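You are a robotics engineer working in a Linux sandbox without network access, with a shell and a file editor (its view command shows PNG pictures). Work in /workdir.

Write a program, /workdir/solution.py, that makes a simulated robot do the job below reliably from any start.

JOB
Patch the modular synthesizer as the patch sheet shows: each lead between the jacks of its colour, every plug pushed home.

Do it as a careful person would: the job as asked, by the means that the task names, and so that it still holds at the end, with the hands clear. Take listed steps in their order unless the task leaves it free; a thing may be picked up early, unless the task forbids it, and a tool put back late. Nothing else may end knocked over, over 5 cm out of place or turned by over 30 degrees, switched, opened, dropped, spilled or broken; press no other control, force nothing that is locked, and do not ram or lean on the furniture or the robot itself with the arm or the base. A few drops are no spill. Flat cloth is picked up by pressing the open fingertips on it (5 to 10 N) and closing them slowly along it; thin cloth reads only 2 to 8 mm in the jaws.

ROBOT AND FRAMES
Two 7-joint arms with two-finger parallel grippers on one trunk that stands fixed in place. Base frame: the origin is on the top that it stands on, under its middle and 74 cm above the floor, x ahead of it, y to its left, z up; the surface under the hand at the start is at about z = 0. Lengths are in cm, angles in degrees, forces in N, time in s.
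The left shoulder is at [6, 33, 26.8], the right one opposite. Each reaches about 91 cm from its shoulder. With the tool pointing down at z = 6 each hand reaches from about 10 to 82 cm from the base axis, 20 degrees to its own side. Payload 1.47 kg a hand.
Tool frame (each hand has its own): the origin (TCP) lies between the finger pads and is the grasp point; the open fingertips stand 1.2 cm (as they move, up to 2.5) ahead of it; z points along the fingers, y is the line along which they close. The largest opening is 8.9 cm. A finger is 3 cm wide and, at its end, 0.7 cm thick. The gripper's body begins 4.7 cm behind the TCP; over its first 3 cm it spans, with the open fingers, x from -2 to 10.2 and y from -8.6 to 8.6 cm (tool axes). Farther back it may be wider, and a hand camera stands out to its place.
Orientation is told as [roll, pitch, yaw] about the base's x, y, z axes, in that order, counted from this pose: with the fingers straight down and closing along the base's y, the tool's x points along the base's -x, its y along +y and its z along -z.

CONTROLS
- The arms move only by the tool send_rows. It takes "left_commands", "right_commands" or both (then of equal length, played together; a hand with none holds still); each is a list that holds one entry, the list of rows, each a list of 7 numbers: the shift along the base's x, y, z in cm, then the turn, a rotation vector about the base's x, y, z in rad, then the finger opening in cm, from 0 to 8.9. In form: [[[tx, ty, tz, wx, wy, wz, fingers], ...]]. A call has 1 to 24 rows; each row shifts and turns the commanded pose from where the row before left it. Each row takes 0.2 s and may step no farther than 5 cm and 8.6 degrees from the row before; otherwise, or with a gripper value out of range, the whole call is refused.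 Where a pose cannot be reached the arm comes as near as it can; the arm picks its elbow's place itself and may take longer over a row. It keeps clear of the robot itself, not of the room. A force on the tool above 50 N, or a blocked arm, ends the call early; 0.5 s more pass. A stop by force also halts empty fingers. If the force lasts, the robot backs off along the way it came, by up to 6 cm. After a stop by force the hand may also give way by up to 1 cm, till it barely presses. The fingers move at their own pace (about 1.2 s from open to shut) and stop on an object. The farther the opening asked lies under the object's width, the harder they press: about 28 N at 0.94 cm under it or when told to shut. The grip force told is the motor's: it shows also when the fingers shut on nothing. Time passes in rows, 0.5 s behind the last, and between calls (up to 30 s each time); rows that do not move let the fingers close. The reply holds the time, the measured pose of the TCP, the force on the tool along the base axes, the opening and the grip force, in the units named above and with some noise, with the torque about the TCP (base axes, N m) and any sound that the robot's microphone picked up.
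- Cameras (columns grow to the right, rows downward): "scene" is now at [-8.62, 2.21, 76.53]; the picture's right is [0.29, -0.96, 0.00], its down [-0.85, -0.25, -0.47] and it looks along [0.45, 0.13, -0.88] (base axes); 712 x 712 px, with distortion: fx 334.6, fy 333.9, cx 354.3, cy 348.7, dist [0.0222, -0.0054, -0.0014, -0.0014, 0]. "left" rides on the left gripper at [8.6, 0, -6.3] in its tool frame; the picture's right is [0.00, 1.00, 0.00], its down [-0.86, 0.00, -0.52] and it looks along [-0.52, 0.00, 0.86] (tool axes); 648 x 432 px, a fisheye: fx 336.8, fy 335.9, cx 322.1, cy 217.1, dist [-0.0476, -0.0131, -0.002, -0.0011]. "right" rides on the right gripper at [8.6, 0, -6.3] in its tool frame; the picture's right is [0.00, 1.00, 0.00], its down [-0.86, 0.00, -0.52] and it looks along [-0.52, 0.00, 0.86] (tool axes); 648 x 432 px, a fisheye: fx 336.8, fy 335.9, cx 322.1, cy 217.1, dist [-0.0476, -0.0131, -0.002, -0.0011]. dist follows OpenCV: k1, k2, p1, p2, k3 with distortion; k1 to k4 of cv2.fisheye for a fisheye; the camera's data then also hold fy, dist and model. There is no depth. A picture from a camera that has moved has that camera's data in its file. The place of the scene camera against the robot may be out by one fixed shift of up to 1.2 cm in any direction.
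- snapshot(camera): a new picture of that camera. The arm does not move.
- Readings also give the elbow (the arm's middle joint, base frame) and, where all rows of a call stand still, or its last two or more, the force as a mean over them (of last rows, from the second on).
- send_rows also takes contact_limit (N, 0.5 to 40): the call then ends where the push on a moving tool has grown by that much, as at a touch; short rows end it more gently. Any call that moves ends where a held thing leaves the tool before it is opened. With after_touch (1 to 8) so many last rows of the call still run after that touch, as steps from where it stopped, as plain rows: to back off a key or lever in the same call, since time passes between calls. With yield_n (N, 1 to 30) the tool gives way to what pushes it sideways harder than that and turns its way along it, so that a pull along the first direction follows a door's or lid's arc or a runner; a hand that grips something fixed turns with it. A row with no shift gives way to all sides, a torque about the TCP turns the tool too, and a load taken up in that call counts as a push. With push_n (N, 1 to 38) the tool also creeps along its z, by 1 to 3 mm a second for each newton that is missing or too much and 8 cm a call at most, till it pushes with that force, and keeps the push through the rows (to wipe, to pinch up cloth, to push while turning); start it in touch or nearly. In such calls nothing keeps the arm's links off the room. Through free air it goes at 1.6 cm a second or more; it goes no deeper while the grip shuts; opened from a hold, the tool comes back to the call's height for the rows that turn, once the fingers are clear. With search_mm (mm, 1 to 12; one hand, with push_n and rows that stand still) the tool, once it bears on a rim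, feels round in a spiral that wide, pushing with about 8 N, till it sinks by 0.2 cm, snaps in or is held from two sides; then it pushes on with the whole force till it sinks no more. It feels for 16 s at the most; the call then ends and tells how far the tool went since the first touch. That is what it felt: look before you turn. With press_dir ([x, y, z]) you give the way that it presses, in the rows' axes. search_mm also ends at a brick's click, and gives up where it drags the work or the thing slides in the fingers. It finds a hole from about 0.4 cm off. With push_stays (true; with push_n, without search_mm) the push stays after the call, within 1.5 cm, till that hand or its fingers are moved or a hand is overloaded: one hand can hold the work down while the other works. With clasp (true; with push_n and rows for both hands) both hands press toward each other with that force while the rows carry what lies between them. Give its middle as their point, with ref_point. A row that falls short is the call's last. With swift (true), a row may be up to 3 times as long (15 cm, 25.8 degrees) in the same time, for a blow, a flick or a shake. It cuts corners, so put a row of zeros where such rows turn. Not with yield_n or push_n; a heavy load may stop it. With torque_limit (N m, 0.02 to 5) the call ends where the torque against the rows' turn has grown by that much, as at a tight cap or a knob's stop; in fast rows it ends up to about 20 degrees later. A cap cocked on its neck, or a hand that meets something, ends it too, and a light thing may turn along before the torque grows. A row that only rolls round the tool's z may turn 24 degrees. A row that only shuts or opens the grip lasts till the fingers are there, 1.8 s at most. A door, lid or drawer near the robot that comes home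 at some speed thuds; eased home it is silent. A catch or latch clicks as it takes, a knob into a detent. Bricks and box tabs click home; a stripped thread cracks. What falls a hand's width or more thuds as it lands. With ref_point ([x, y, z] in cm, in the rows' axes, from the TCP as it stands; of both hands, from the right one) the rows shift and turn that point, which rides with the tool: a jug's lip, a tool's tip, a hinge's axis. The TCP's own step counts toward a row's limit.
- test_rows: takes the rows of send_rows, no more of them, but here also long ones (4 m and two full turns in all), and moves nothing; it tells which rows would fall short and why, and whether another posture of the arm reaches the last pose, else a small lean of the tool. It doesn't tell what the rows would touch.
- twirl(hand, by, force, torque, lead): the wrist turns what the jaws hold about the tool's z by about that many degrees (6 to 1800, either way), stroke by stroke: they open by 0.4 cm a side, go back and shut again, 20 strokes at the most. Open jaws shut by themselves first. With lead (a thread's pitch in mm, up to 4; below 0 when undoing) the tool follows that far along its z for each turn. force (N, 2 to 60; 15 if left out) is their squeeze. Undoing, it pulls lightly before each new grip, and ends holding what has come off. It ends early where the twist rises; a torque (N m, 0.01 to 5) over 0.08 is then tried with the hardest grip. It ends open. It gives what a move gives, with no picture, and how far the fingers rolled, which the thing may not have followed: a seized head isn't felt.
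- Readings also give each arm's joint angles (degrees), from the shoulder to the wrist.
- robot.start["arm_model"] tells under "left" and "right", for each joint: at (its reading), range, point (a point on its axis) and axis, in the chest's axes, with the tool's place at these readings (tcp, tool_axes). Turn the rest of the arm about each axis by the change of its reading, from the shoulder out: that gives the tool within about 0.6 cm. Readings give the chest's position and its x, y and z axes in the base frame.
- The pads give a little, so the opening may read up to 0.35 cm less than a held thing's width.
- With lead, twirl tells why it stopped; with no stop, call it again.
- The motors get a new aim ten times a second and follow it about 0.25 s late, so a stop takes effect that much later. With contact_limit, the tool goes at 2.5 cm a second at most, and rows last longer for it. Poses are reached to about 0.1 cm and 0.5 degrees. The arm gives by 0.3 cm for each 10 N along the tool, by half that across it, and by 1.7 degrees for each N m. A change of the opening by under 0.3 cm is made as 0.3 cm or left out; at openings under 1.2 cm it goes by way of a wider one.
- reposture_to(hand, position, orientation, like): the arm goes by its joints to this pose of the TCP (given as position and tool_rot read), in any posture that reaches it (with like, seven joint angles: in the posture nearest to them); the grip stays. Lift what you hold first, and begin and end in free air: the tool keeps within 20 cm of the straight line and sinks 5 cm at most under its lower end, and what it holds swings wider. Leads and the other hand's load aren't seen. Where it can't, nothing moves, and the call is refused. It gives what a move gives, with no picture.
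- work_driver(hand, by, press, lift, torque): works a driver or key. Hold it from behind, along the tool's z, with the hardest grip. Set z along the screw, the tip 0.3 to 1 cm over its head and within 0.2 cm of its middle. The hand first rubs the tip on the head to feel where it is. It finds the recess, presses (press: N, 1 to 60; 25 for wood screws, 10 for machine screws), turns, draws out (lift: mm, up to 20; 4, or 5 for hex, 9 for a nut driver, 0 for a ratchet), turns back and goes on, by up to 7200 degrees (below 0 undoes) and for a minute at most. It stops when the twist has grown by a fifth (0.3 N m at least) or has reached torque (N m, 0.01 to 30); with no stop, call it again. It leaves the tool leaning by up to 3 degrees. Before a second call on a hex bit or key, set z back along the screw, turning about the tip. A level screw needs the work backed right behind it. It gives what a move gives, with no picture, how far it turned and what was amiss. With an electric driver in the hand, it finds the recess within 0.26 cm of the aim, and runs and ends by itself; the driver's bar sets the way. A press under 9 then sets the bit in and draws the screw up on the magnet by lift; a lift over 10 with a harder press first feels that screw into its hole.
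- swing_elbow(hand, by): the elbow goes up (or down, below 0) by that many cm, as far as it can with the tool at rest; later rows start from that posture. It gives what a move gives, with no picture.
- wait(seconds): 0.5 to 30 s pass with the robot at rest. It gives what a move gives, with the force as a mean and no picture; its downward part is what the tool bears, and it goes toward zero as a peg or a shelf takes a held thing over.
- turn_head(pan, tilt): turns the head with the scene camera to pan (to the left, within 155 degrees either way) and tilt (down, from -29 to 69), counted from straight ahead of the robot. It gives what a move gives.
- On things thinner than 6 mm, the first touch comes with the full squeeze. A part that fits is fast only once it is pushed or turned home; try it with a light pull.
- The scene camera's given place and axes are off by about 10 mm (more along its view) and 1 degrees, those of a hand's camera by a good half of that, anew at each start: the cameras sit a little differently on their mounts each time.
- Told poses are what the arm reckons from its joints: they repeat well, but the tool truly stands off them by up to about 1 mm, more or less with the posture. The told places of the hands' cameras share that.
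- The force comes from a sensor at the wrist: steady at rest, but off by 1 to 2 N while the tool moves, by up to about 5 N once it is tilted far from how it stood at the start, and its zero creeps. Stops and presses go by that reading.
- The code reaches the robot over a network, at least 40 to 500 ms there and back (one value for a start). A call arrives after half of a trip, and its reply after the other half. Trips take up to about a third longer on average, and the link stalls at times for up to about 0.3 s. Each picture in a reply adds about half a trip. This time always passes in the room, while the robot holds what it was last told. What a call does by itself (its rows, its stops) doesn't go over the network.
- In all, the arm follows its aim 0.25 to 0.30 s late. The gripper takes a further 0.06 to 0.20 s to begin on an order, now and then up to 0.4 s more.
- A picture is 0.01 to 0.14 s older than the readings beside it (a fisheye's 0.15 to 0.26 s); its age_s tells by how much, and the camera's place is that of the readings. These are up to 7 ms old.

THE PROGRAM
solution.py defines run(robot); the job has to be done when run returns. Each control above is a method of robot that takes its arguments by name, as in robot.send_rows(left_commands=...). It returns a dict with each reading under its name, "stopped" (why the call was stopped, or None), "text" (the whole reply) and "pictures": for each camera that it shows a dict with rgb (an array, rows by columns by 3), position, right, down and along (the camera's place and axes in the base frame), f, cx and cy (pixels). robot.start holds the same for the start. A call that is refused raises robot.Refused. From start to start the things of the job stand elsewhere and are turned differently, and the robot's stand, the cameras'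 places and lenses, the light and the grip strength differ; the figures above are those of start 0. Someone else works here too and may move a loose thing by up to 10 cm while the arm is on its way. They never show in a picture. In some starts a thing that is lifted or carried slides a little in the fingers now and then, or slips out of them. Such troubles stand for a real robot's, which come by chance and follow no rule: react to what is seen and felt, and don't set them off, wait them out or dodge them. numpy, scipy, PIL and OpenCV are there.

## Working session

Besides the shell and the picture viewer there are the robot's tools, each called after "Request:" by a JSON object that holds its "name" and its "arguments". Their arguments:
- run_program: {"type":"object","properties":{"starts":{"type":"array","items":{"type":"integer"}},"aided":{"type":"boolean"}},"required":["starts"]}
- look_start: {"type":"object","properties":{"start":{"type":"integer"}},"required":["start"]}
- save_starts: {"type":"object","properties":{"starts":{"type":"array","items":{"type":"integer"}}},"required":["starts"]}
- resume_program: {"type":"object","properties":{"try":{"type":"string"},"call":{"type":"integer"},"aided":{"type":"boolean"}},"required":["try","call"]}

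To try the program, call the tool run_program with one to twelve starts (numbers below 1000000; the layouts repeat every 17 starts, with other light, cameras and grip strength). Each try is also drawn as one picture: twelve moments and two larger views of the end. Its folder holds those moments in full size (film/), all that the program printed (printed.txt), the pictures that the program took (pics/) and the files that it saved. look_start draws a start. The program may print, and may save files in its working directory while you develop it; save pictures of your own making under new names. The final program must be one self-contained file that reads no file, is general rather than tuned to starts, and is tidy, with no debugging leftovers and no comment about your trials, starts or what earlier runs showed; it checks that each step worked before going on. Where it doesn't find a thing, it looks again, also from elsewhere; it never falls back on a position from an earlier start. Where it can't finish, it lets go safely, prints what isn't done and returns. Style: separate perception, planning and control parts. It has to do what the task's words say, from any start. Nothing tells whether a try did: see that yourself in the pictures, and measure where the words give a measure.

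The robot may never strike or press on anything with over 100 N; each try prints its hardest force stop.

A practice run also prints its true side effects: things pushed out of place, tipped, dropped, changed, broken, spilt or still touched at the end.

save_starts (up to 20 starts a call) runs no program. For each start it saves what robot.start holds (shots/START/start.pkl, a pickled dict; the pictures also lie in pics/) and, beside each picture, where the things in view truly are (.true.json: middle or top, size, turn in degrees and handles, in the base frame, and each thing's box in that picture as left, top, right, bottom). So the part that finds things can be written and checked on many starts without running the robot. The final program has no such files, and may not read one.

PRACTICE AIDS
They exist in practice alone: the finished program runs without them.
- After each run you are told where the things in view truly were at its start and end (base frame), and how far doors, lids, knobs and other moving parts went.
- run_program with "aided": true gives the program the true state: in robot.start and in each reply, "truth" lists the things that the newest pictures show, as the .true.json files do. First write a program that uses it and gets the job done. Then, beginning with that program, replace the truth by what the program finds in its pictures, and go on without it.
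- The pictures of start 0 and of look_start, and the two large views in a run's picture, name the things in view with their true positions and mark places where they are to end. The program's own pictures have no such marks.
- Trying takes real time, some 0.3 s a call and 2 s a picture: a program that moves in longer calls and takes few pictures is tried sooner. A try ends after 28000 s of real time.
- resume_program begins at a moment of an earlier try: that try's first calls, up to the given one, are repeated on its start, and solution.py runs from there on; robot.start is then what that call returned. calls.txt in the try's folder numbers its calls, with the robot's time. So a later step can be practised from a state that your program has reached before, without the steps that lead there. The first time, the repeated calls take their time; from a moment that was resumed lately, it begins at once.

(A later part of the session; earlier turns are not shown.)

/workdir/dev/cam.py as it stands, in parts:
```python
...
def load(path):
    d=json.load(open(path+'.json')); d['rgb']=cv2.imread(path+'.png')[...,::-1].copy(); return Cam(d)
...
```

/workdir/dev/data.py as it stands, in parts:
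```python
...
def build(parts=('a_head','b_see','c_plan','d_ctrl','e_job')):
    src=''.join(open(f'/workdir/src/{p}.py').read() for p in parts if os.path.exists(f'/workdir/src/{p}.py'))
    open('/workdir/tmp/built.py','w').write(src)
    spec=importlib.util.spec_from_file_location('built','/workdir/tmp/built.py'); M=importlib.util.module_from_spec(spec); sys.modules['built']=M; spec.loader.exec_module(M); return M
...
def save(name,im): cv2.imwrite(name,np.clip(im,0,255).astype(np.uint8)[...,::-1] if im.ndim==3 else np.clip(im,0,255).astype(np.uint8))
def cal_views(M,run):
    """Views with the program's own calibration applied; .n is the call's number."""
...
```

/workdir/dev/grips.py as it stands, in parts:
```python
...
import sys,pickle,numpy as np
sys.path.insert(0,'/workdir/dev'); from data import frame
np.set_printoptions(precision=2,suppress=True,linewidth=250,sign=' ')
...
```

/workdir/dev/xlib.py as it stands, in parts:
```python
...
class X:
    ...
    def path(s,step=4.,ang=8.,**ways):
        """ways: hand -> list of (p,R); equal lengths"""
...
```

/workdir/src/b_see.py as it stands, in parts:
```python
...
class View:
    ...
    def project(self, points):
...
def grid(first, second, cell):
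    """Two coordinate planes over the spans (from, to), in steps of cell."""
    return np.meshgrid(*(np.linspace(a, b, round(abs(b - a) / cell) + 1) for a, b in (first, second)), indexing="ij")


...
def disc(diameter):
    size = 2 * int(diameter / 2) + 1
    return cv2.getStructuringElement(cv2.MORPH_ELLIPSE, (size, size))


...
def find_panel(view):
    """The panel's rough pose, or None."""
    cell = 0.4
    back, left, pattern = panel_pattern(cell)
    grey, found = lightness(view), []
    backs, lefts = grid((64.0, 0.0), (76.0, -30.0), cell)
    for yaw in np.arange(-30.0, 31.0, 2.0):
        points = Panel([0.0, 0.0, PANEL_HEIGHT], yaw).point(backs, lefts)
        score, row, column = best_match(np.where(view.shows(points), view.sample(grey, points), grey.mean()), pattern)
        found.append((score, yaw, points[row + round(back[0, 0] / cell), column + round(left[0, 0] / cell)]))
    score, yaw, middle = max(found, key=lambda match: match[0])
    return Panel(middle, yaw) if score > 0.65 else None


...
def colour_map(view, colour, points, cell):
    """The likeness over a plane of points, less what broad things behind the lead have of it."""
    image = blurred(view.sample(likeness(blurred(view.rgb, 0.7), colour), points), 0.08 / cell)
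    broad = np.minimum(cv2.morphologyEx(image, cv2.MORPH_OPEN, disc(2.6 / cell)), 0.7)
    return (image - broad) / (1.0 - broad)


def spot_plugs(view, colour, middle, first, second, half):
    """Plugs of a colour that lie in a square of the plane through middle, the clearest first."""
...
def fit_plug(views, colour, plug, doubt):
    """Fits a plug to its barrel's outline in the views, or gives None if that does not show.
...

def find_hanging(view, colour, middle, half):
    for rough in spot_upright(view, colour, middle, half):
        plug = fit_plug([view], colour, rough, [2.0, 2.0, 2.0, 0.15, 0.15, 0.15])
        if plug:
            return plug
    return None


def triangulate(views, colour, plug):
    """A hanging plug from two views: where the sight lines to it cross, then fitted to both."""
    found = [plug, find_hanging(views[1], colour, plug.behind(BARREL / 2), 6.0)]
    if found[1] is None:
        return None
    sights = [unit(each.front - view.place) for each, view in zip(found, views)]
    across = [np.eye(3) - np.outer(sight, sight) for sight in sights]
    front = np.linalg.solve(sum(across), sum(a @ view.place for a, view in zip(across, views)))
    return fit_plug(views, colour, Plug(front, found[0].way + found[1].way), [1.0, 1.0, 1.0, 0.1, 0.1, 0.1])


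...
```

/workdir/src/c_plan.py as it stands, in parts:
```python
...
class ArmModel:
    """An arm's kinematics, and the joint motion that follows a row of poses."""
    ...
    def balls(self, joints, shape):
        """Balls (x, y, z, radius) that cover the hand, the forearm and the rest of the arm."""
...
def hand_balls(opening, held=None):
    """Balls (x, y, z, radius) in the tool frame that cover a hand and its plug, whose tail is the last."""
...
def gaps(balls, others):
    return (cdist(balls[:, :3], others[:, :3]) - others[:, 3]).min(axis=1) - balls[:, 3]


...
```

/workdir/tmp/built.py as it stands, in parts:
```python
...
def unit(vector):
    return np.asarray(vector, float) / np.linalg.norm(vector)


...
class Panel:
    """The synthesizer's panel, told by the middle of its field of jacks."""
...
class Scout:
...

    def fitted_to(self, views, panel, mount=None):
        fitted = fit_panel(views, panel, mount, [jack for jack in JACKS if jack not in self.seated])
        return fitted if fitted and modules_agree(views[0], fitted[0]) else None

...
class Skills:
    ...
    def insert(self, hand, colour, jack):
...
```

```bash
cd /workdir; cat > dev/hangs.py <<'E'
import sys,pickle,numpy as np,cv2
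sys.path.insert(0,'/workdir/dev'); from data import *
np.set_printoptions(precision=2,suppress=True,linewidth=250,sign=' ')
M=build(); tiles=[]
for run in sys.argv[1:]:
    V,notes,log=cal_views(M,run)
    for nt in notes:
        if nt['name']=='find_hanging':
            v=V[nt['n0']]; col=nt['args'][1]
            T=[t for t in v.truth or [] if t['name']==col+' plug' and t['centre'][2]<30 and t['centre'][2]>8]
            c=np.array(T[0]['centre']) if T else nt['args'][2]
            px=v.project(c).astype(int); im=np.pad(np.clip(v.rgb,0,255),((100,100),(100,100),(0,0)))
            px=np.clip(px,0,[647,431]); t=im[px[1]:px[1]+200,px[0]+30:px[0]+170].astype(np.uint8).copy()
            cv2.putText(t,run[-2:]+' %d %s'%(v.n,'ok' if nt.get('out') else 'NO'),(2,12),0,0.45,(255,255,0),1); tiles.append(t)
            tri=[x for x in notes if x['name']=='triangulate' and x['n0']==v.n]
            print(run,v.n,col,'truth',c,T and (T[0]['yaw'],T[0]['tilt']), 'tri', tri and tri[0].get('out') and (tri[0]['out'][1]-1.15*tri[0]['out'][2]-c,tri[0]['out'][2]))
cols=12; tiles+=[tiles[0]*0]*(-len(tiles)%cols)
save('/workdir/tmp/hangs.png',np.vstack([np.hstack(tiles[i:i+cols]) for i in range(0,len(tiles),cols)]))
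E
python dev/hangs.py runs/015_start4 runs/015_start7 runs/015_start9
```

```text
runs/015_start4 39 purple truth [28.6 -8.7 16.7] (-135.0, 2) tri []
runs/015_start4 41 purple truth [28.6 -8.7 16.7] (-135.0, 2) tri (array([ 0.03,  0.04,  0.11]), array([ 0.01, -0.04, -1.  ]))
runs/015_start4 85 blue truth [28.5 -8.6 17. ] (-136.0, 2) tri []
runs/015_start4 87 blue truth [28.5 -8.6 17. ] (-136.0, 2) tri (array([ 0.11,  0.06, -0.04]), array([ 0.02, -0.03, -1.  ]))
runs/015_start4 129 yellow truth [28.7 -8.2 16.7] (-137.0, 3) tri []
runs/015_start4 131 yellow truth [28.7 -8.2 16.7] (-137.0, 3) tri (array([-0.03, -0.09,  0.02]), array([ 0.04, -0.  , -1.  ]))
runs/015_start4 182 red truth [28.4 -9.7 16.3] (-71.0, 3) tri []
runs/015_start4 184 red truth [28.4 -9.6 16.3] (-71.0, 3) tri (array([-0.09,  0.2 , -0.17]), array([ 0.02,  0.  , -1.  ]))
runs/015_start4 233 green truth [28.6 -9.9 16.3] (-57.0, 3) tri []
runs/015_start4 237 green truth [ 28.6 -10.9  16.2] (-33.0, 3) tri []
runs/015_start4 239 green truth [ 28.6 -11.1  16.2] (-34.0, 3) tri (array([ 0.29,  0.55,  0.33]), array([ 0.01, -0.01, -1.  ]))
runs/015_start7 39 purple truth [28.6 -4.4 16.7] (-134.0, 2) tri []
runs/015_start7 41 purple truth [28.6 -4.4 16.7] (-134.0, 2) tri (array([ 0.04,  0.06, -0.  ]), array([ 0.02, -0.03, -1.  ]))
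runs/015_start7 95 blue truth [28.5 -4.2 17.1] (-136.0, 2) tri []
runs/015_start7 97 blue truth [28.5 -4.2 17.1] (-136.0, 2) tri (array([-0.01, -0.02,  0.08]), array([ 0.07,  0.01, -1.  ]))
runs/015_start7 145 yellow truth [28.7 -3.4 16.8] (-138.0, 3) tri []
runs/015_start7 147 yellow truth [28.7 -3.4 16.8] (-138.0, 3) tri (array([ 0.06, -0.06,  0.04]), array([ 0.07, -0.07, -1.  ]))
runs/015_start9 39 purple truth [28.6 -4.8 16.8] (-135.0, 2) tri []
runs/015_start9 41 purple truth [28.6 -4.8 16.8] (-135.0, 2) tri (array([ 0.03,  0.05,  0.03]), array([ 0.02, -0.06, -1.  ]))
runs/015_start9 90 blue truth [28.5 -4.7 17.1] (-135.0, 2) tri []
runs/015_start9 92 blue truth [28.5 -4.7 17.1] (-135.0, 2) tri (array([-0.07,  0.02, -0.01]), array([ 0.  , -0.08, -1.  ]))
runs/015_start9 135 yellow truth [28.7 -3.9 16.8] (-137.0, 3) tri []
runs/015_start9 137 yellow truth [28.7 -3.9 16.8] (-137.0, 3) tri (array([ 0.05, -0.08,  0.05]), array([ 0.03, -0.02, -1.  ]))
runs/015_start9 181 red truth [28.6 -6.5 16.3] (-65.0, 4) tri []
runs/015_start9 183 red truth [28.6 -5.8 16.3] (-66.0, 3) tri (array([-0.73,  0.67, -0.64]), array([ 0.05, -0.08, -1.  ]))
runs/015_start9 253 green truth [28.3 -5.8 16.2] (-57.0, 3) tri []
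runs/015_start9 257 green truth [28.5 -7.1 16.3] (-33.0, 3) tri []
runs/015_start9 261 green truth [29.4 -8.7 16.4] (-9.0, 3) tri []
runs/015_start9 265 green truth [28.6 -6.  16.3] (-57.0, 3) tri []
runs/015_start9 269 green truth [28.6 -7.  16.2] (-32.0, 3) tri []
runs/015_start9 273 green truth [29.4 -8.7 16.3] (-8.0, 3) tri []
runs/015_start9 275 green truth [29.5 -8.8 16.3] (-8.0, 3) tri (array([-0.01,  0.22,  0.16]), array([ 0.  , -0.01, -1.  ]))
runs/015_start9 290 green truth [29.2 -7.7 18. ] (-163.0, 44) tri []
runs/015_start9 292 green truth [29.2 -7.7 18. ] (-163.0, 44) tri (array([ 0.  ,  0.1 ,  0.03]), array([ 0.04, -0.52, -0.85]))
runs/015_start9 301 green truth [33.  -3.4 18. ] (173.0, 44) tri []
runs/015_start9 303 green truth [33.4 -3.  18. ] (173.0, 43) tri (array([-1.29,  1.08, -0.73]), array([-0.24, -0.55, -0.8 ]))
runs/015_start9 308 green truth [33.4 -3.  18. ] (173.0, 43) tri []
runs/015_start9 310 green truth [33.4 -3.  18. ] (173.0, 43) tri None
runs/015_start9 314 green truth [34.4 -5.7 17.9] (-139.0, 40) tri []
runs/015_start9 316 green truth [34.4 -5.7 17.9] (-139.0, 40) tri (array([-0.02, -0.04,  0.08]), array([ 0.43, -0.57, -0.7 ]))
```

View /workdir/tmp/hangs.png

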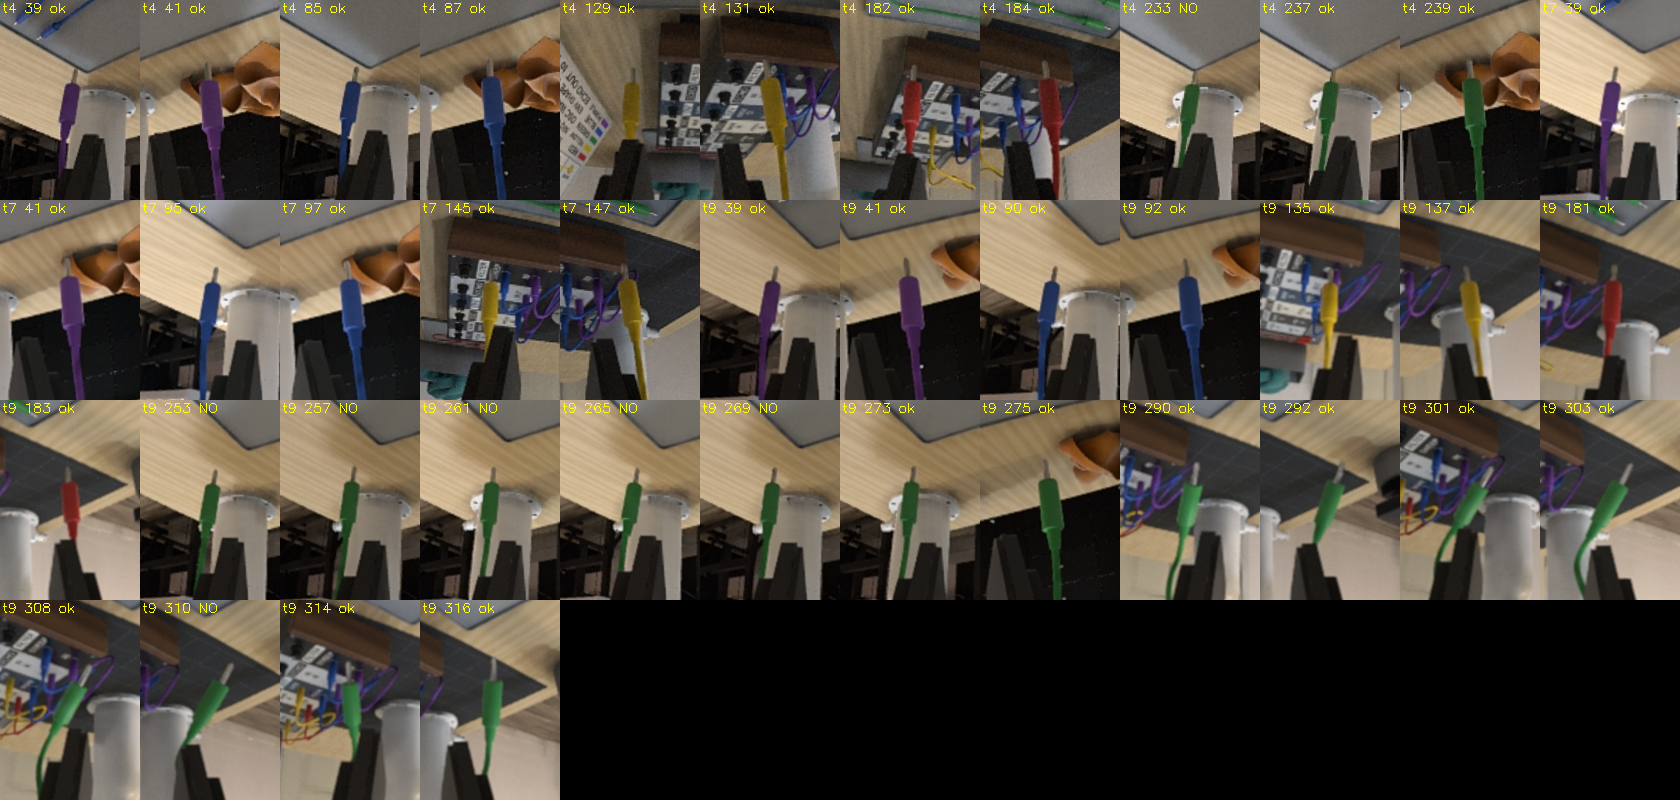

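```bash
cd /workdir; cat > tmp/v.py <<'E'
import sys; sys.path.insert(0,'dev'); from data import *
M=build(); t=[]
for run,ns in (('runs/015_start9',(188,280)),('runs/015_start7',(153,)),('runs/015_start4',None)):
    V,notes,log=cal_views(M,run)
    if ns is None: ns=[n['n0'] for n in notes if n['name']=='barrel_ends' and n['args'][1]=='green'][2:5]
    print(run,ns)
    t+=[V[n].rgb for n in ns]
save('tmp/a.png',np.vstack([np.hstack(t[:3]),np.hstack(t[3:6])]))
E
python tmp/v.py
```

```text
runs/015_start9 (188, 280)
runs/015_start7 (153,)
runs/015_start4 [244, 257, 301]
```

View /workdir/tmp/a.png

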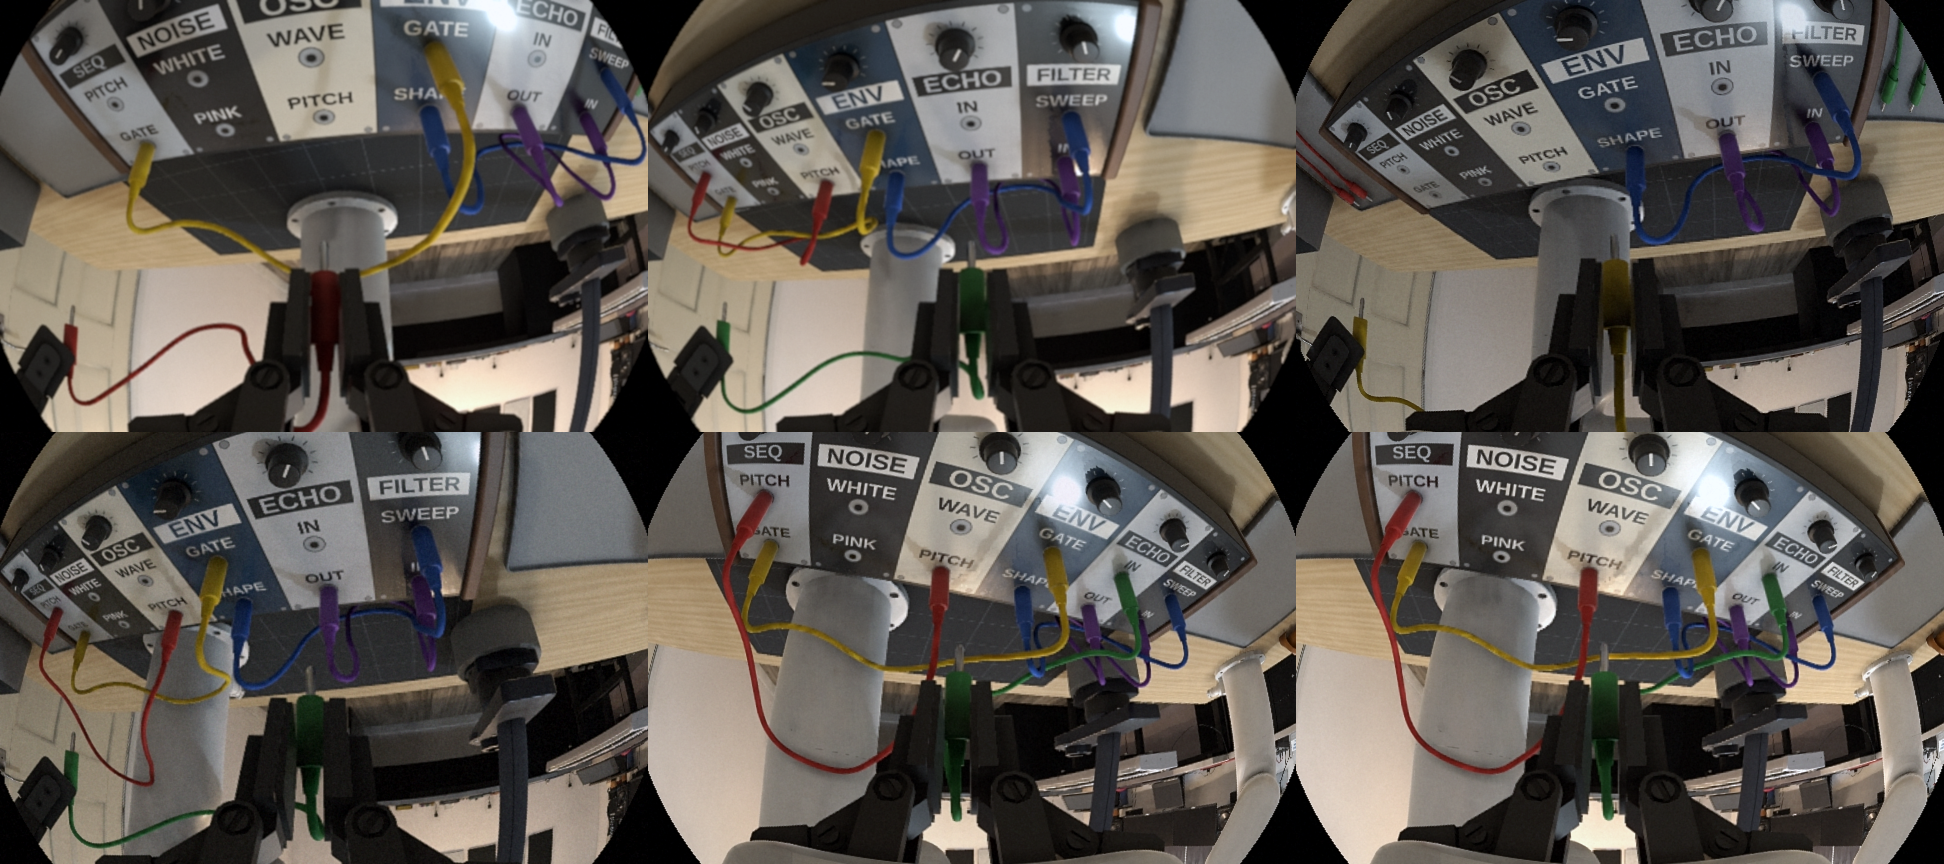

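```bash
cd /workdir; cat > tmp/v.py <<'E'
import sys; sys.path.insert(0,'dev'); from data import *
np.set_printoptions(precision=2,suppress=True,linewidth=250)
M=build(); t=[]
for run,ns in (('runs/015_start9',(253,257,261,273,39,90)),('runs/015_start4',(233,237))):
    V,notes,log=cal_views(M,run)
    for n in ns:
        nt=[x for x in notes if x['name']=='find_hanging' and x['n0']==n][0]; col,mid=nt['args'][1],nt['args'][2]; v=V[n]
        a,b=M.grid((-10,10),(-10,10),0.1); first=M.unit(np.cross(M.UP,mid-v.place))
        pts=mid+a[...,None]*first+b[...,None]*M.UP
        im=M.colour_map(v,col,pts,0.1); th=cv2.morphologyEx(im,cv2.MORPH_OPEN,M.disc(9))
        t.append(np.vstack([im,th,th>0.42])*255)
        r=M.spot_plugs(v,col,mid,first,M.UP,10); print(run,n,col,th.max(),[(p.front,p.way) for p in r],[M.fit_plug([v],col,p,[2,2,2,.15,.15,.15]) is not None for p in r])
save('tmp/a.png',np.hstack(t))
E
python tmp/v.py
```

```text
runs/015_start9 253 green 0.3435139 [] []
runs/015_start9 257 green 0.38423654 [] []
runs/015_start9 261 green 0.45752278 [] []
runs/015_start9 273 green 0.49293146 [(array([29.67, -8.42, 15.86]), array([ 0.,  0., -1.]))] [True]
runs/015_start9 39 purple 0.5677924 [(array([28.92, -4.56, 16.05]), array([ 0.03, -0.04, -1.  ]))] [True]
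runs/015_start9 90 blue 0.662679 [(array([28.72, -4.49, 16.03]), array([ 0.03, -0.03, -1.  ]))] [True]
runs/015_start4 233 green 0.4104736 [] []
runs/015_start4 237 green 0.4692448 [(array([ 28.9 , -10.49,  15.75]), array([ 0.,  0., -1.]))] [True]
```

View /workdir/tmp/a.png

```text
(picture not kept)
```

```bash
cd /workdir; python dev/grips.py runs/014_start3 runs/014_start5 runs/015_start4 runs/015_start7 | awk '{print $1,$3,$4,$0}' | python -c "
import sys,re
last={}
for l in sys.stdin:
    if 'runs/' in l: print(l.split()[-1]); last={}; continue
    m=re.search(r'(\d+) (\w+) (\w+) .*\[(.*?)\] along',l)
    if not m: continue
    import numpy as np
    c=np.array(m.group(4).split(),float); k=(m.group(2),m.group(3))
    if k not in last or np.linalg.norm(c-last[k])>0.17: print(' ', 'NEW' if k not in last else 'MOVED', ' '.join(l.split()[3:])[:150])
    last[k]=c
"
```

```text
runs/014_start3
  NEW 40 r right purple [-0.56 0.05 3.13] along 0.06 toe -0.01 y 0.05 slant 30 | yaw -90.0 tilt 90 tool [-0.2, 60.0, 0.3] 1.13
  NEW 51 l left purple [ 0.02 0.11 2.83] along 0.14 toe -0.02 y 0.11 slant 32 | yaw -142.0 tilt 1 tool [-0.2, -32.7, -124.8] 1.13
  MOVED 53 r left purple [ 0.07 -0.05 2.79] along 0.13 toe 0.05 y -0.05 slant 32 | yaw -167.0 tilt 2 tool [0.2, -32.0, -150.2] 1.13
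runs/014_start5
  NEW 39 r right purple [-0.65 0.03 3.03] along -0.02 toe -0.01 y 0.03 slant 30 | yaw -91.0 tilt 90 tool [0.3, 60.2, 0.0] 1.13
  NEW 50 l left purple [ 0.08 -0.07 2.81] along 0.09 toe 0.04 y -0.07 slant 32 | yaw -131.0 tilt 1 tool [-0.1, -31.1, -124.6] 1.13
runs/015_start4
  NEW 35 r right purple [-0.66 -0.02 3.02] along -0.01 toe -0.01 y -0.02 slant 30 | yaw -88.0 tilt 90 tool [0.2, 60.1, 2.6] 1.12
  NEW 44 l left purple [ 0.03 -0.01 2.78] along 0.01 toe 0.01 y -0.01 slant 32 | yaw -135.0 tilt 1 tool [-0.4, -33.2, -124.9] 1.08
  NEW 81 r right blue [-0.63 0.01 3.1 ] along 0.03 toe -0.04 y 0.01 slant 30 | yaw -89.0 tilt 90 tool [0.4, 60.0, 1.5] 1.12
  NEW 90 l left blue [-0.13 -0.04 2.84] along -0.04 toe -0.14 y -0.04 slant 32 | yaw -136.0 tilt 1 tool [0.2, -32.7, -125.1] 1.12
  NEW 125 l left yellow [-0.72 0.05 3.03] along -0.04 toe -0.08 y 0.05 slant 30 | yaw -91.0 tilt 90 tool [0.4, 60.2, 1.2] 1.12
  NEW 134 r right yellow [-0.08 -0.05 2.87] along 0.02 toe -0.09 y -0.05 slant 32 | yaw -137.0 tilt 2 tool [-0.2, -31.6, 95.3] 1.12
  NEW 178 l left red [-0.59 -0.02 3.04] along 0.01 toe 0.03 y -0.02 slant 30 | yaw -90.0 tilt 90 tool [0.1, 60.0, 1.3] 1.12
  NEW 187 r right red [ 0.14 -0.02 2.5 ] along -0.17 toe 0.22 y -0.02 slant 32 | yaw -71.0 tilt 3 tool [-0.2, -31.7, 110.0] 1.12
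  NEW 229 r right green [-0.61 -0.01 3.09] along -0.02 toe -0.02 y -0.01 slant 30 | yaw -88.0 tilt 90 tool [0.2, 59.8, 2.5] 1.12
  NEW 242 l left green [-0.3 0. 3.36] along 0.33 toe -0.62 y 0.00 slant 32 | yaw -34.0 tilt 3 tool [0.3, -32.4, -125.2] 1.12
  MOVED 433 l left green [-0.15 0.06 3.14] along 0.32 toe -0.38 y 0.06 slant 32 | yaw -66.0 tilt 13 tool [0.2, -32.1, -164.9] 1.08
  MOVED 653 l left green [-0.02 0.02 3.21] along 0.31 toe -0.31 y 0.02 slant 32 | yaw -66.0 tilt 17 tool [-0.1, -32.5, -165.0] 1.08
runs/015_start7
  NEW 35 r right purple [-0.7 0. 3.03] along -0.02 toe -0.07 y 0.00 slant 30 | yaw -90.0 tilt 90 tool [-0.1, 59.8, -0.1] 1.12
  NEW 44 l left purple [ 0. -0.03 2.8 ] along -0.00 toe -0.07 y -0.03 slant 32 | yaw -134.0 tilt 1 tool [0.1, -33.1, -124.9] 1.09
  NEW 91 r right blue [-0.7 0.04 3.05] along -0.01 toe -0.06 y 0.04 slant 30 | yaw -90.0 tilt 90 tool [0.1, 60.0, 0.5] 1.12
  NEW 100 l left blue [ 0.09 0.06 2.87] along 0.09 toe -0.01 y 0.06 slant 32 | yaw -136.0 tilt 1 tool [-0.1, -29.5, -124.7] 1.12
  NEW 141 l left yellow [-0.7 0.02 2.97] along -0.07 toe -0.05 y 0.02 slant 30 | yaw -89.0 tilt 90 tool [-0.1, 60.0, 1.7] 1.12
  NEW 150 r right yellow [-0.64 -0.08 3.05] along -0.03 toe -0.77 y -0.08 slant 32 | yaw -143.0 tilt 3 tool [0.2, -26.8, 110.0] 1.12
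```

```bash
cd /workdir; python - <<'E'
import pickle,glob,numpy as np
for f in sorted(glob.glob('runs/*/log.pkl')):
    log=pickle.load(open(f,'rb'))
    for i,(n,kw,d) in enumerate(log):
        if 'refused' in d: print(f[5:-8],i,n,'REFUSED',d['refused'][:200]); continue
        for l in d.get('text','').split('\n'):
            if 'out of reach' in l or 'would meet' in l: print(f[5:-8],i,n,l[:230]); h=l.split()[0]; print('     ',d.get(h+'_position'),d.get(h+'_tool_rot'),d.get(h+'_joint angles'))
E
```

```text
015_start2 8 send_rows right hand out of reach, approached as far as the arm can: row 8 (row 8: the arm would meet the other arm; short by 2.1 cm and 4.0 degrees)
      [24.24, 22.63, 21.48] [-0.2, 13.2, 1.2] [65.2, 27.7, 2.6, 81.6, 11.1, 76.5, -116.7]
015_start9 293 send_rows right hand out of reach, approached as far as the arm can: row 6 (row 6: the arm would meet the other arm; short by 0.8 cm and 0.0 degrees)
      [31.28, -11.12, 20.73] [0.1, -4.1, 125.1] [-6.3, -33.5, 39.7, 143.7, 27.1, 66.5, 71.5]
015_start9 295 swing_elbow right hand out of reach, approached as far as the arm can: row 1
      [31.28, -11.1, 20.74] [0.1, -4.1, 125.1] [-6.3, -33.5, 39.7, 143.6, 27.1, 66.5, 71.5]
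015_start9 296 send_rows left hand out of reach, approached as far as the arm can: row 1 (row 1: the arm would meet the other arm; short by 0.0 cm and 5.0 degrees)
      [33.02, -6.31, 46.49] [0.2, 0.0, -174.2] [24.2, 8.2, 36.2, 69.0, -4.9, 104.1, 64.7]
015_start9 298 swing_elbow right hand out of reach, approached as far as the arm can: row 1
      [31.28, -11.1, 20.74] [0.1, -4.1, 125.1] [-6.3, -33.5, 39.7, 143.6, 27.1, 66.5, 71.5]
015_start9 304 send_rows right hand out of reach, approached as far as the arm can: row 6 (row 6: the arm would meet the other arm; short by 0.4 cm and 0.0 degrees)
      [33.84, -5.46, 20.07] [0.1, -10.7, 125.0] [-4.2, -18.1, 40.7, 135.8, 25.9, 60.9, 76.7]
015_start9 317 send_rows right hand out of reach, approached as far as the arm can: row 5 (row 5: the arm would meet the other arm; short by 1.2 cm and 7.0 degrees)
      [39.52, -8.18, 22.98] [-0.2, -10.4, 125.3] [-2.2, -11.3, 31.6, 127.0, 18.0, 64.8, 75.5]
```

```bash
cd /workdir; cat > tmp/g.py <<'E'
import sys; sys.path.insert(0,'dev'); from data import *
np.set_printoptions(precision=1,suppress=True,linewidth=250)
M=build()
for run,n in (('015_start2',8),('015_start9',293),('015_start9',296),('015_start9',304),('015_start9',317)):
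    log=pickle.load(open(f'runs/{run}/log.pkl','rb')); st=log[0][2]; d=log[n][2]
    P={h:np.vstack(M.ArmModel(st,h).balls(np.array(d[h+'_joint angles']),M.hand_balls(d[h+'_gripper_width']))) for h in M.HANDS}
    D=M.cdist(P['right'][:,:3],P['left'][:,:3])-P['right'][:,3:]-P['left'][:,3]
    i,j=np.unravel_index(D.argmin(),D.shape); print(run,n,'gap %.1f'%D.min(),i,P['right'][i],j,P['left'][j],len(P['left']))
# smallest gaps that did go through
import glob
for run in sorted(glob.glob('runs/01[3-5]*')):
    log=pickle.load(open(f'{run}/log.pkl','rb')); st=log[0][2]; A={h:M.ArmModel(st,h) for h in M.HANDS}; out=[]
    for n,(nm,kw,d) in enumerate(log):
        if 'left_position' not in d: continue
        B={h:A[h].balls(np.array(d[h+'_joint angles']),M.hand_balls(d[h+'_gripper_width'])) for h in M.HANDS}
        P={h:np.vstack(B[h]) for h in B}
        D=M.cdist(P['right'][:,:3],P['left'][:,:3])-P['right'][:,3:]-P['left'][:,3]
        i,j=np.unravel_index(D.argmin(),D.shape); out.append((round(D.min(),1),n,int(i),int(j),round(min(M.gaps(B[h][0],B[h][2]).min() for h in B),1)))
    print(run,sorted(out)[:4],'self',min(o[4] for o in out))
E
python tmp/g.py
```

```text
015_start2 8 gap 5.7 18 [15.4 23.7 31.5  0.4] 63 [ 6.  33.1 34.3  7.5] 72
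015_start9 293 gap -2.3 50 [ 32.4 -12.6  46.7   5.3] 12 [ 33.5 -11.1  50.9   1.7] 72
015_start9 296 gap -2.4 50 [ 32.4 -12.6  46.7   5.3] 12 [ 33.5 -11.1  50.9   1.7] 72
015_start9 304 gap -1.6 50 [36.6 -9.4 45.6  5.3] 11 [37.  -6.3 49.9  1.6] 72
015_start9 317 gap -1.7 50 [ 42.1 -12.1  48.6   5.3] 12 [40.4 -7.6 50.9  1.7] 72
runs/013_start0 [(np.float64(28.3), 2, 12, 62, np.float64(24.6)), (np.float64(28.4), 3, 12, 62, np.float64(24.6)), (np.float64(38.6), 0, 18, 62, np.float64(23.6)), (np.float64(39.3), 1, 12, 63, np.float64(23.6))] self 23.6
runs/013_start1 [(np.float64(28.3), 2, 12, 62, np.float64(24.6)), (np.float64(28.3), 3, 12, 62, np.float64(24.6)), (np.float64(32.8), 0, 18, 63, np.float64(24.6)), (np.float64(33.2), 1, 18, 63, np.float64(26.3))] self 24.6
runs/013_start14 [(np.float64(19.2), 0, 12, 33, np.float64(18.7)), (np.float64(28.5), 2, 12, 62, np.float64(24.6)), (np.float64(28.5), 3, 12, 62, np.float64(24.6)), (np.float64(39.2), 1, 18, 62, np.float64(26.2))] self 18.7
runs/013_start2 [(np.float64(28.3), 2, 12, 62, np.float64(24.6)), (np.float64(28.4), 3, 12, 62, np.float64(24.6)), (np.float64(50.8), 0, 64, 63, np.float64(24.3)), (np.float64(51.0), 1, 64, 64, np.float64(25.6))] self 24.3
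runs/013_start4 [(np.float64(28.3), 2, 12, 62, np.float64(24.6)), (np.float64(28.4), 3, 12, 62, np.float64(24.6)), (np.float64(37.3), 0, 18, 62, np.float64(24.9)), (np.float64(37.3), 1, 18, 62, np.float64(25.1))] self 24.6
runs/013_start5 [(np.float64(28.4), 2, 12, 62, np.float64(24.6)), (np.float64(28.4), 3, 12, 62, np.float64(24.6)), (np.float64(32.7), 0, 18, 62, np.float64(24.4)), (np.float64(33.4), 1, 18, 63, np.float64(26.3))] self 24.4
runs/014_start3 [(np.float64(6.5), 45, 33, 51, np.float64(25.6)), (np.float64(6.7), 50, 33, 51, np.float64(25.5)), (np.float64(6.8), 49, 33, 51, np.float64(25.4)), (np.float64(8.1), 52, 33, 12, np.float64(11.1))] self 9.4
runs/014_start5 [(np.float64(6.3), 48, 33, 51, np.float64(25.5)), (np.float64(6.4), 49, 33, 51, np.float64(25.5)), (np.float64(6.5), 13, 36, 64, np.float64(26.3)), (np.float64(6.8), 44, 33, 51, np.float64(25.5))] self 2.3
runs/015_start2 [(np.float64(5.7), 8, 18, 63, np.float64(26.3)), (np.float64(15.8), 5, 50, 60, np.float64(26.3)), (np.float64(15.9), 6, 50, 60, np.float64(26.3)), (np.float64(28.4), 2, 12, 62, np.float64(24.5))] self 24.3
runs/015_start4 [(np.float64(2.7), 130, 51, 12, np.float64(19.4)), (np.float64(4.3), 183, 51, 12, np.float64(19.8)), (np.float64(5.7), 132, 51, 12, np.float64(16.2)), (np.float64(5.7), 133, 51, 12, np.float64(16.2))] self 0.6
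runs/015_start7 [(np.float64(2.6), 146, 51, 12, np.float64(23.7)), (np.float64(2.8), 148, 50, 4, np.float64(22.0)), (np.float64(2.8), 149, 50, 4, np.float64(22.0)), (np.float64(2.9), 151, 50, 4, np.float64(21.9))] self 4.5
runs/015_start9 [(np.float64(-2.4), 294, 50, 12, np.float64(18.8)), (np.float64(-2.4), 295, 50, 12, np.float64(18.8)), (np.float64(-2.4), 296, 50, 12, np.float64(18.8)), (np.float64(-2.4), 297, 50, 12, np.float64(18.8))] self 10.9
```

```bash
cd /workdir; cat > tmp/v.py <<'E'
import sys,time; sys.path.insert(0,'dev'); from data import *
np.set_printoptions(precision=2,suppress=True,linewidth=250)
M=build(); t=[]
import inspect
src=inspect.getsource(M.find_panel).replace('return Panel(middle, yaw) if score > 0.65 else None','return score, middle, yaw'); exec(src,M.__dict__)
for run in ('runs/015_start9','runs/015_start4'):
    V,notes,log=cal_views(M,run)
    ns=sorted({x['n0'] for x in notes if x['name'] in('fitted_to',) })[:14]+([286] if '9' in run[-1] else [])
    for n in ns: print(run,n,M.find_panel(V[n]))
    if 286 in V: save('tmp/a.png',V[286].rgb)
    print([t for t in log[0][2]['truth'] if 'synth' in t['name']], [t for t in log[-3][2].get('truth') or [] if 'synth' in t['name']])
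E
python tmp/v.py; tail -30 runs/015_start9/printed.txt | cut -c1-300
```

```text
runs/015_start9 15 (0.7450670003890991, array([29.35, 26.68,  5.3 ]), np.float64(-6.0))
runs/015_start9 24 (0.6750102043151855, array([29.35, 26.68,  5.3 ]), np.float64(-6.0))
runs/015_start9 46 (0.6078338027000427, array([29.71, 26.24,  5.3 ]), np.float64(-6.0))
runs/015_start9 59 (0.4178370237350464, array([29.58, 26.54,  5.3 ]), np.float64(-8.0))
runs/015_start9 97 (0.6923702359199524, array([29.31, 26.28,  5.3 ]), np.float64(-6.0))
runs/015_start9 110 (0.4425894618034363, array([29.58, 26.54,  5.3 ]), np.float64(-8.0))
runs/015_start9 143 (0.6653330326080322, array([29.58, 26.54,  5.3 ]), np.float64(-8.0))
runs/015_start9 156 (0.5948625802993774, array([29.35, 26.68,  5.3 ]), np.float64(-6.0))
runs/015_start9 188 (0.5916692614555359, array([29.75, 26.64,  5.3 ]), np.float64(-6.0))
runs/015_start9 228 (0.6162941455841064, array([29.35, 26.68,  5.3 ]), np.float64(-6.0))
runs/015_start9 280 (0.5889853239059448, array([29.58, 26.54,  5.3 ]), np.float64(-8.0))
green: the free green plug does not show hanging still
green: the free green plug does not show hanging still
green: the free green plug does not show hanging still
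green: the free green plug does not show hanging still
green: the free green plug does not show hanging still
green: the jacks do not show where they were
green: the synthesizer was not found
green: the right hand did not get where it should
green: the left hand did not get where it should
green: the right hand did not get where it should
green: the free green plug does not show hanging still
green: the right hand did not get where it should
cpu 45.4 t 583.5Traceback (most recent call last):
  File "/workdir/tmp/v.py", line 9, in <module>
    for n in ns: print(run,n,M.find_panel(V[n]))
                                          ~^^^
KeyError: 286
```

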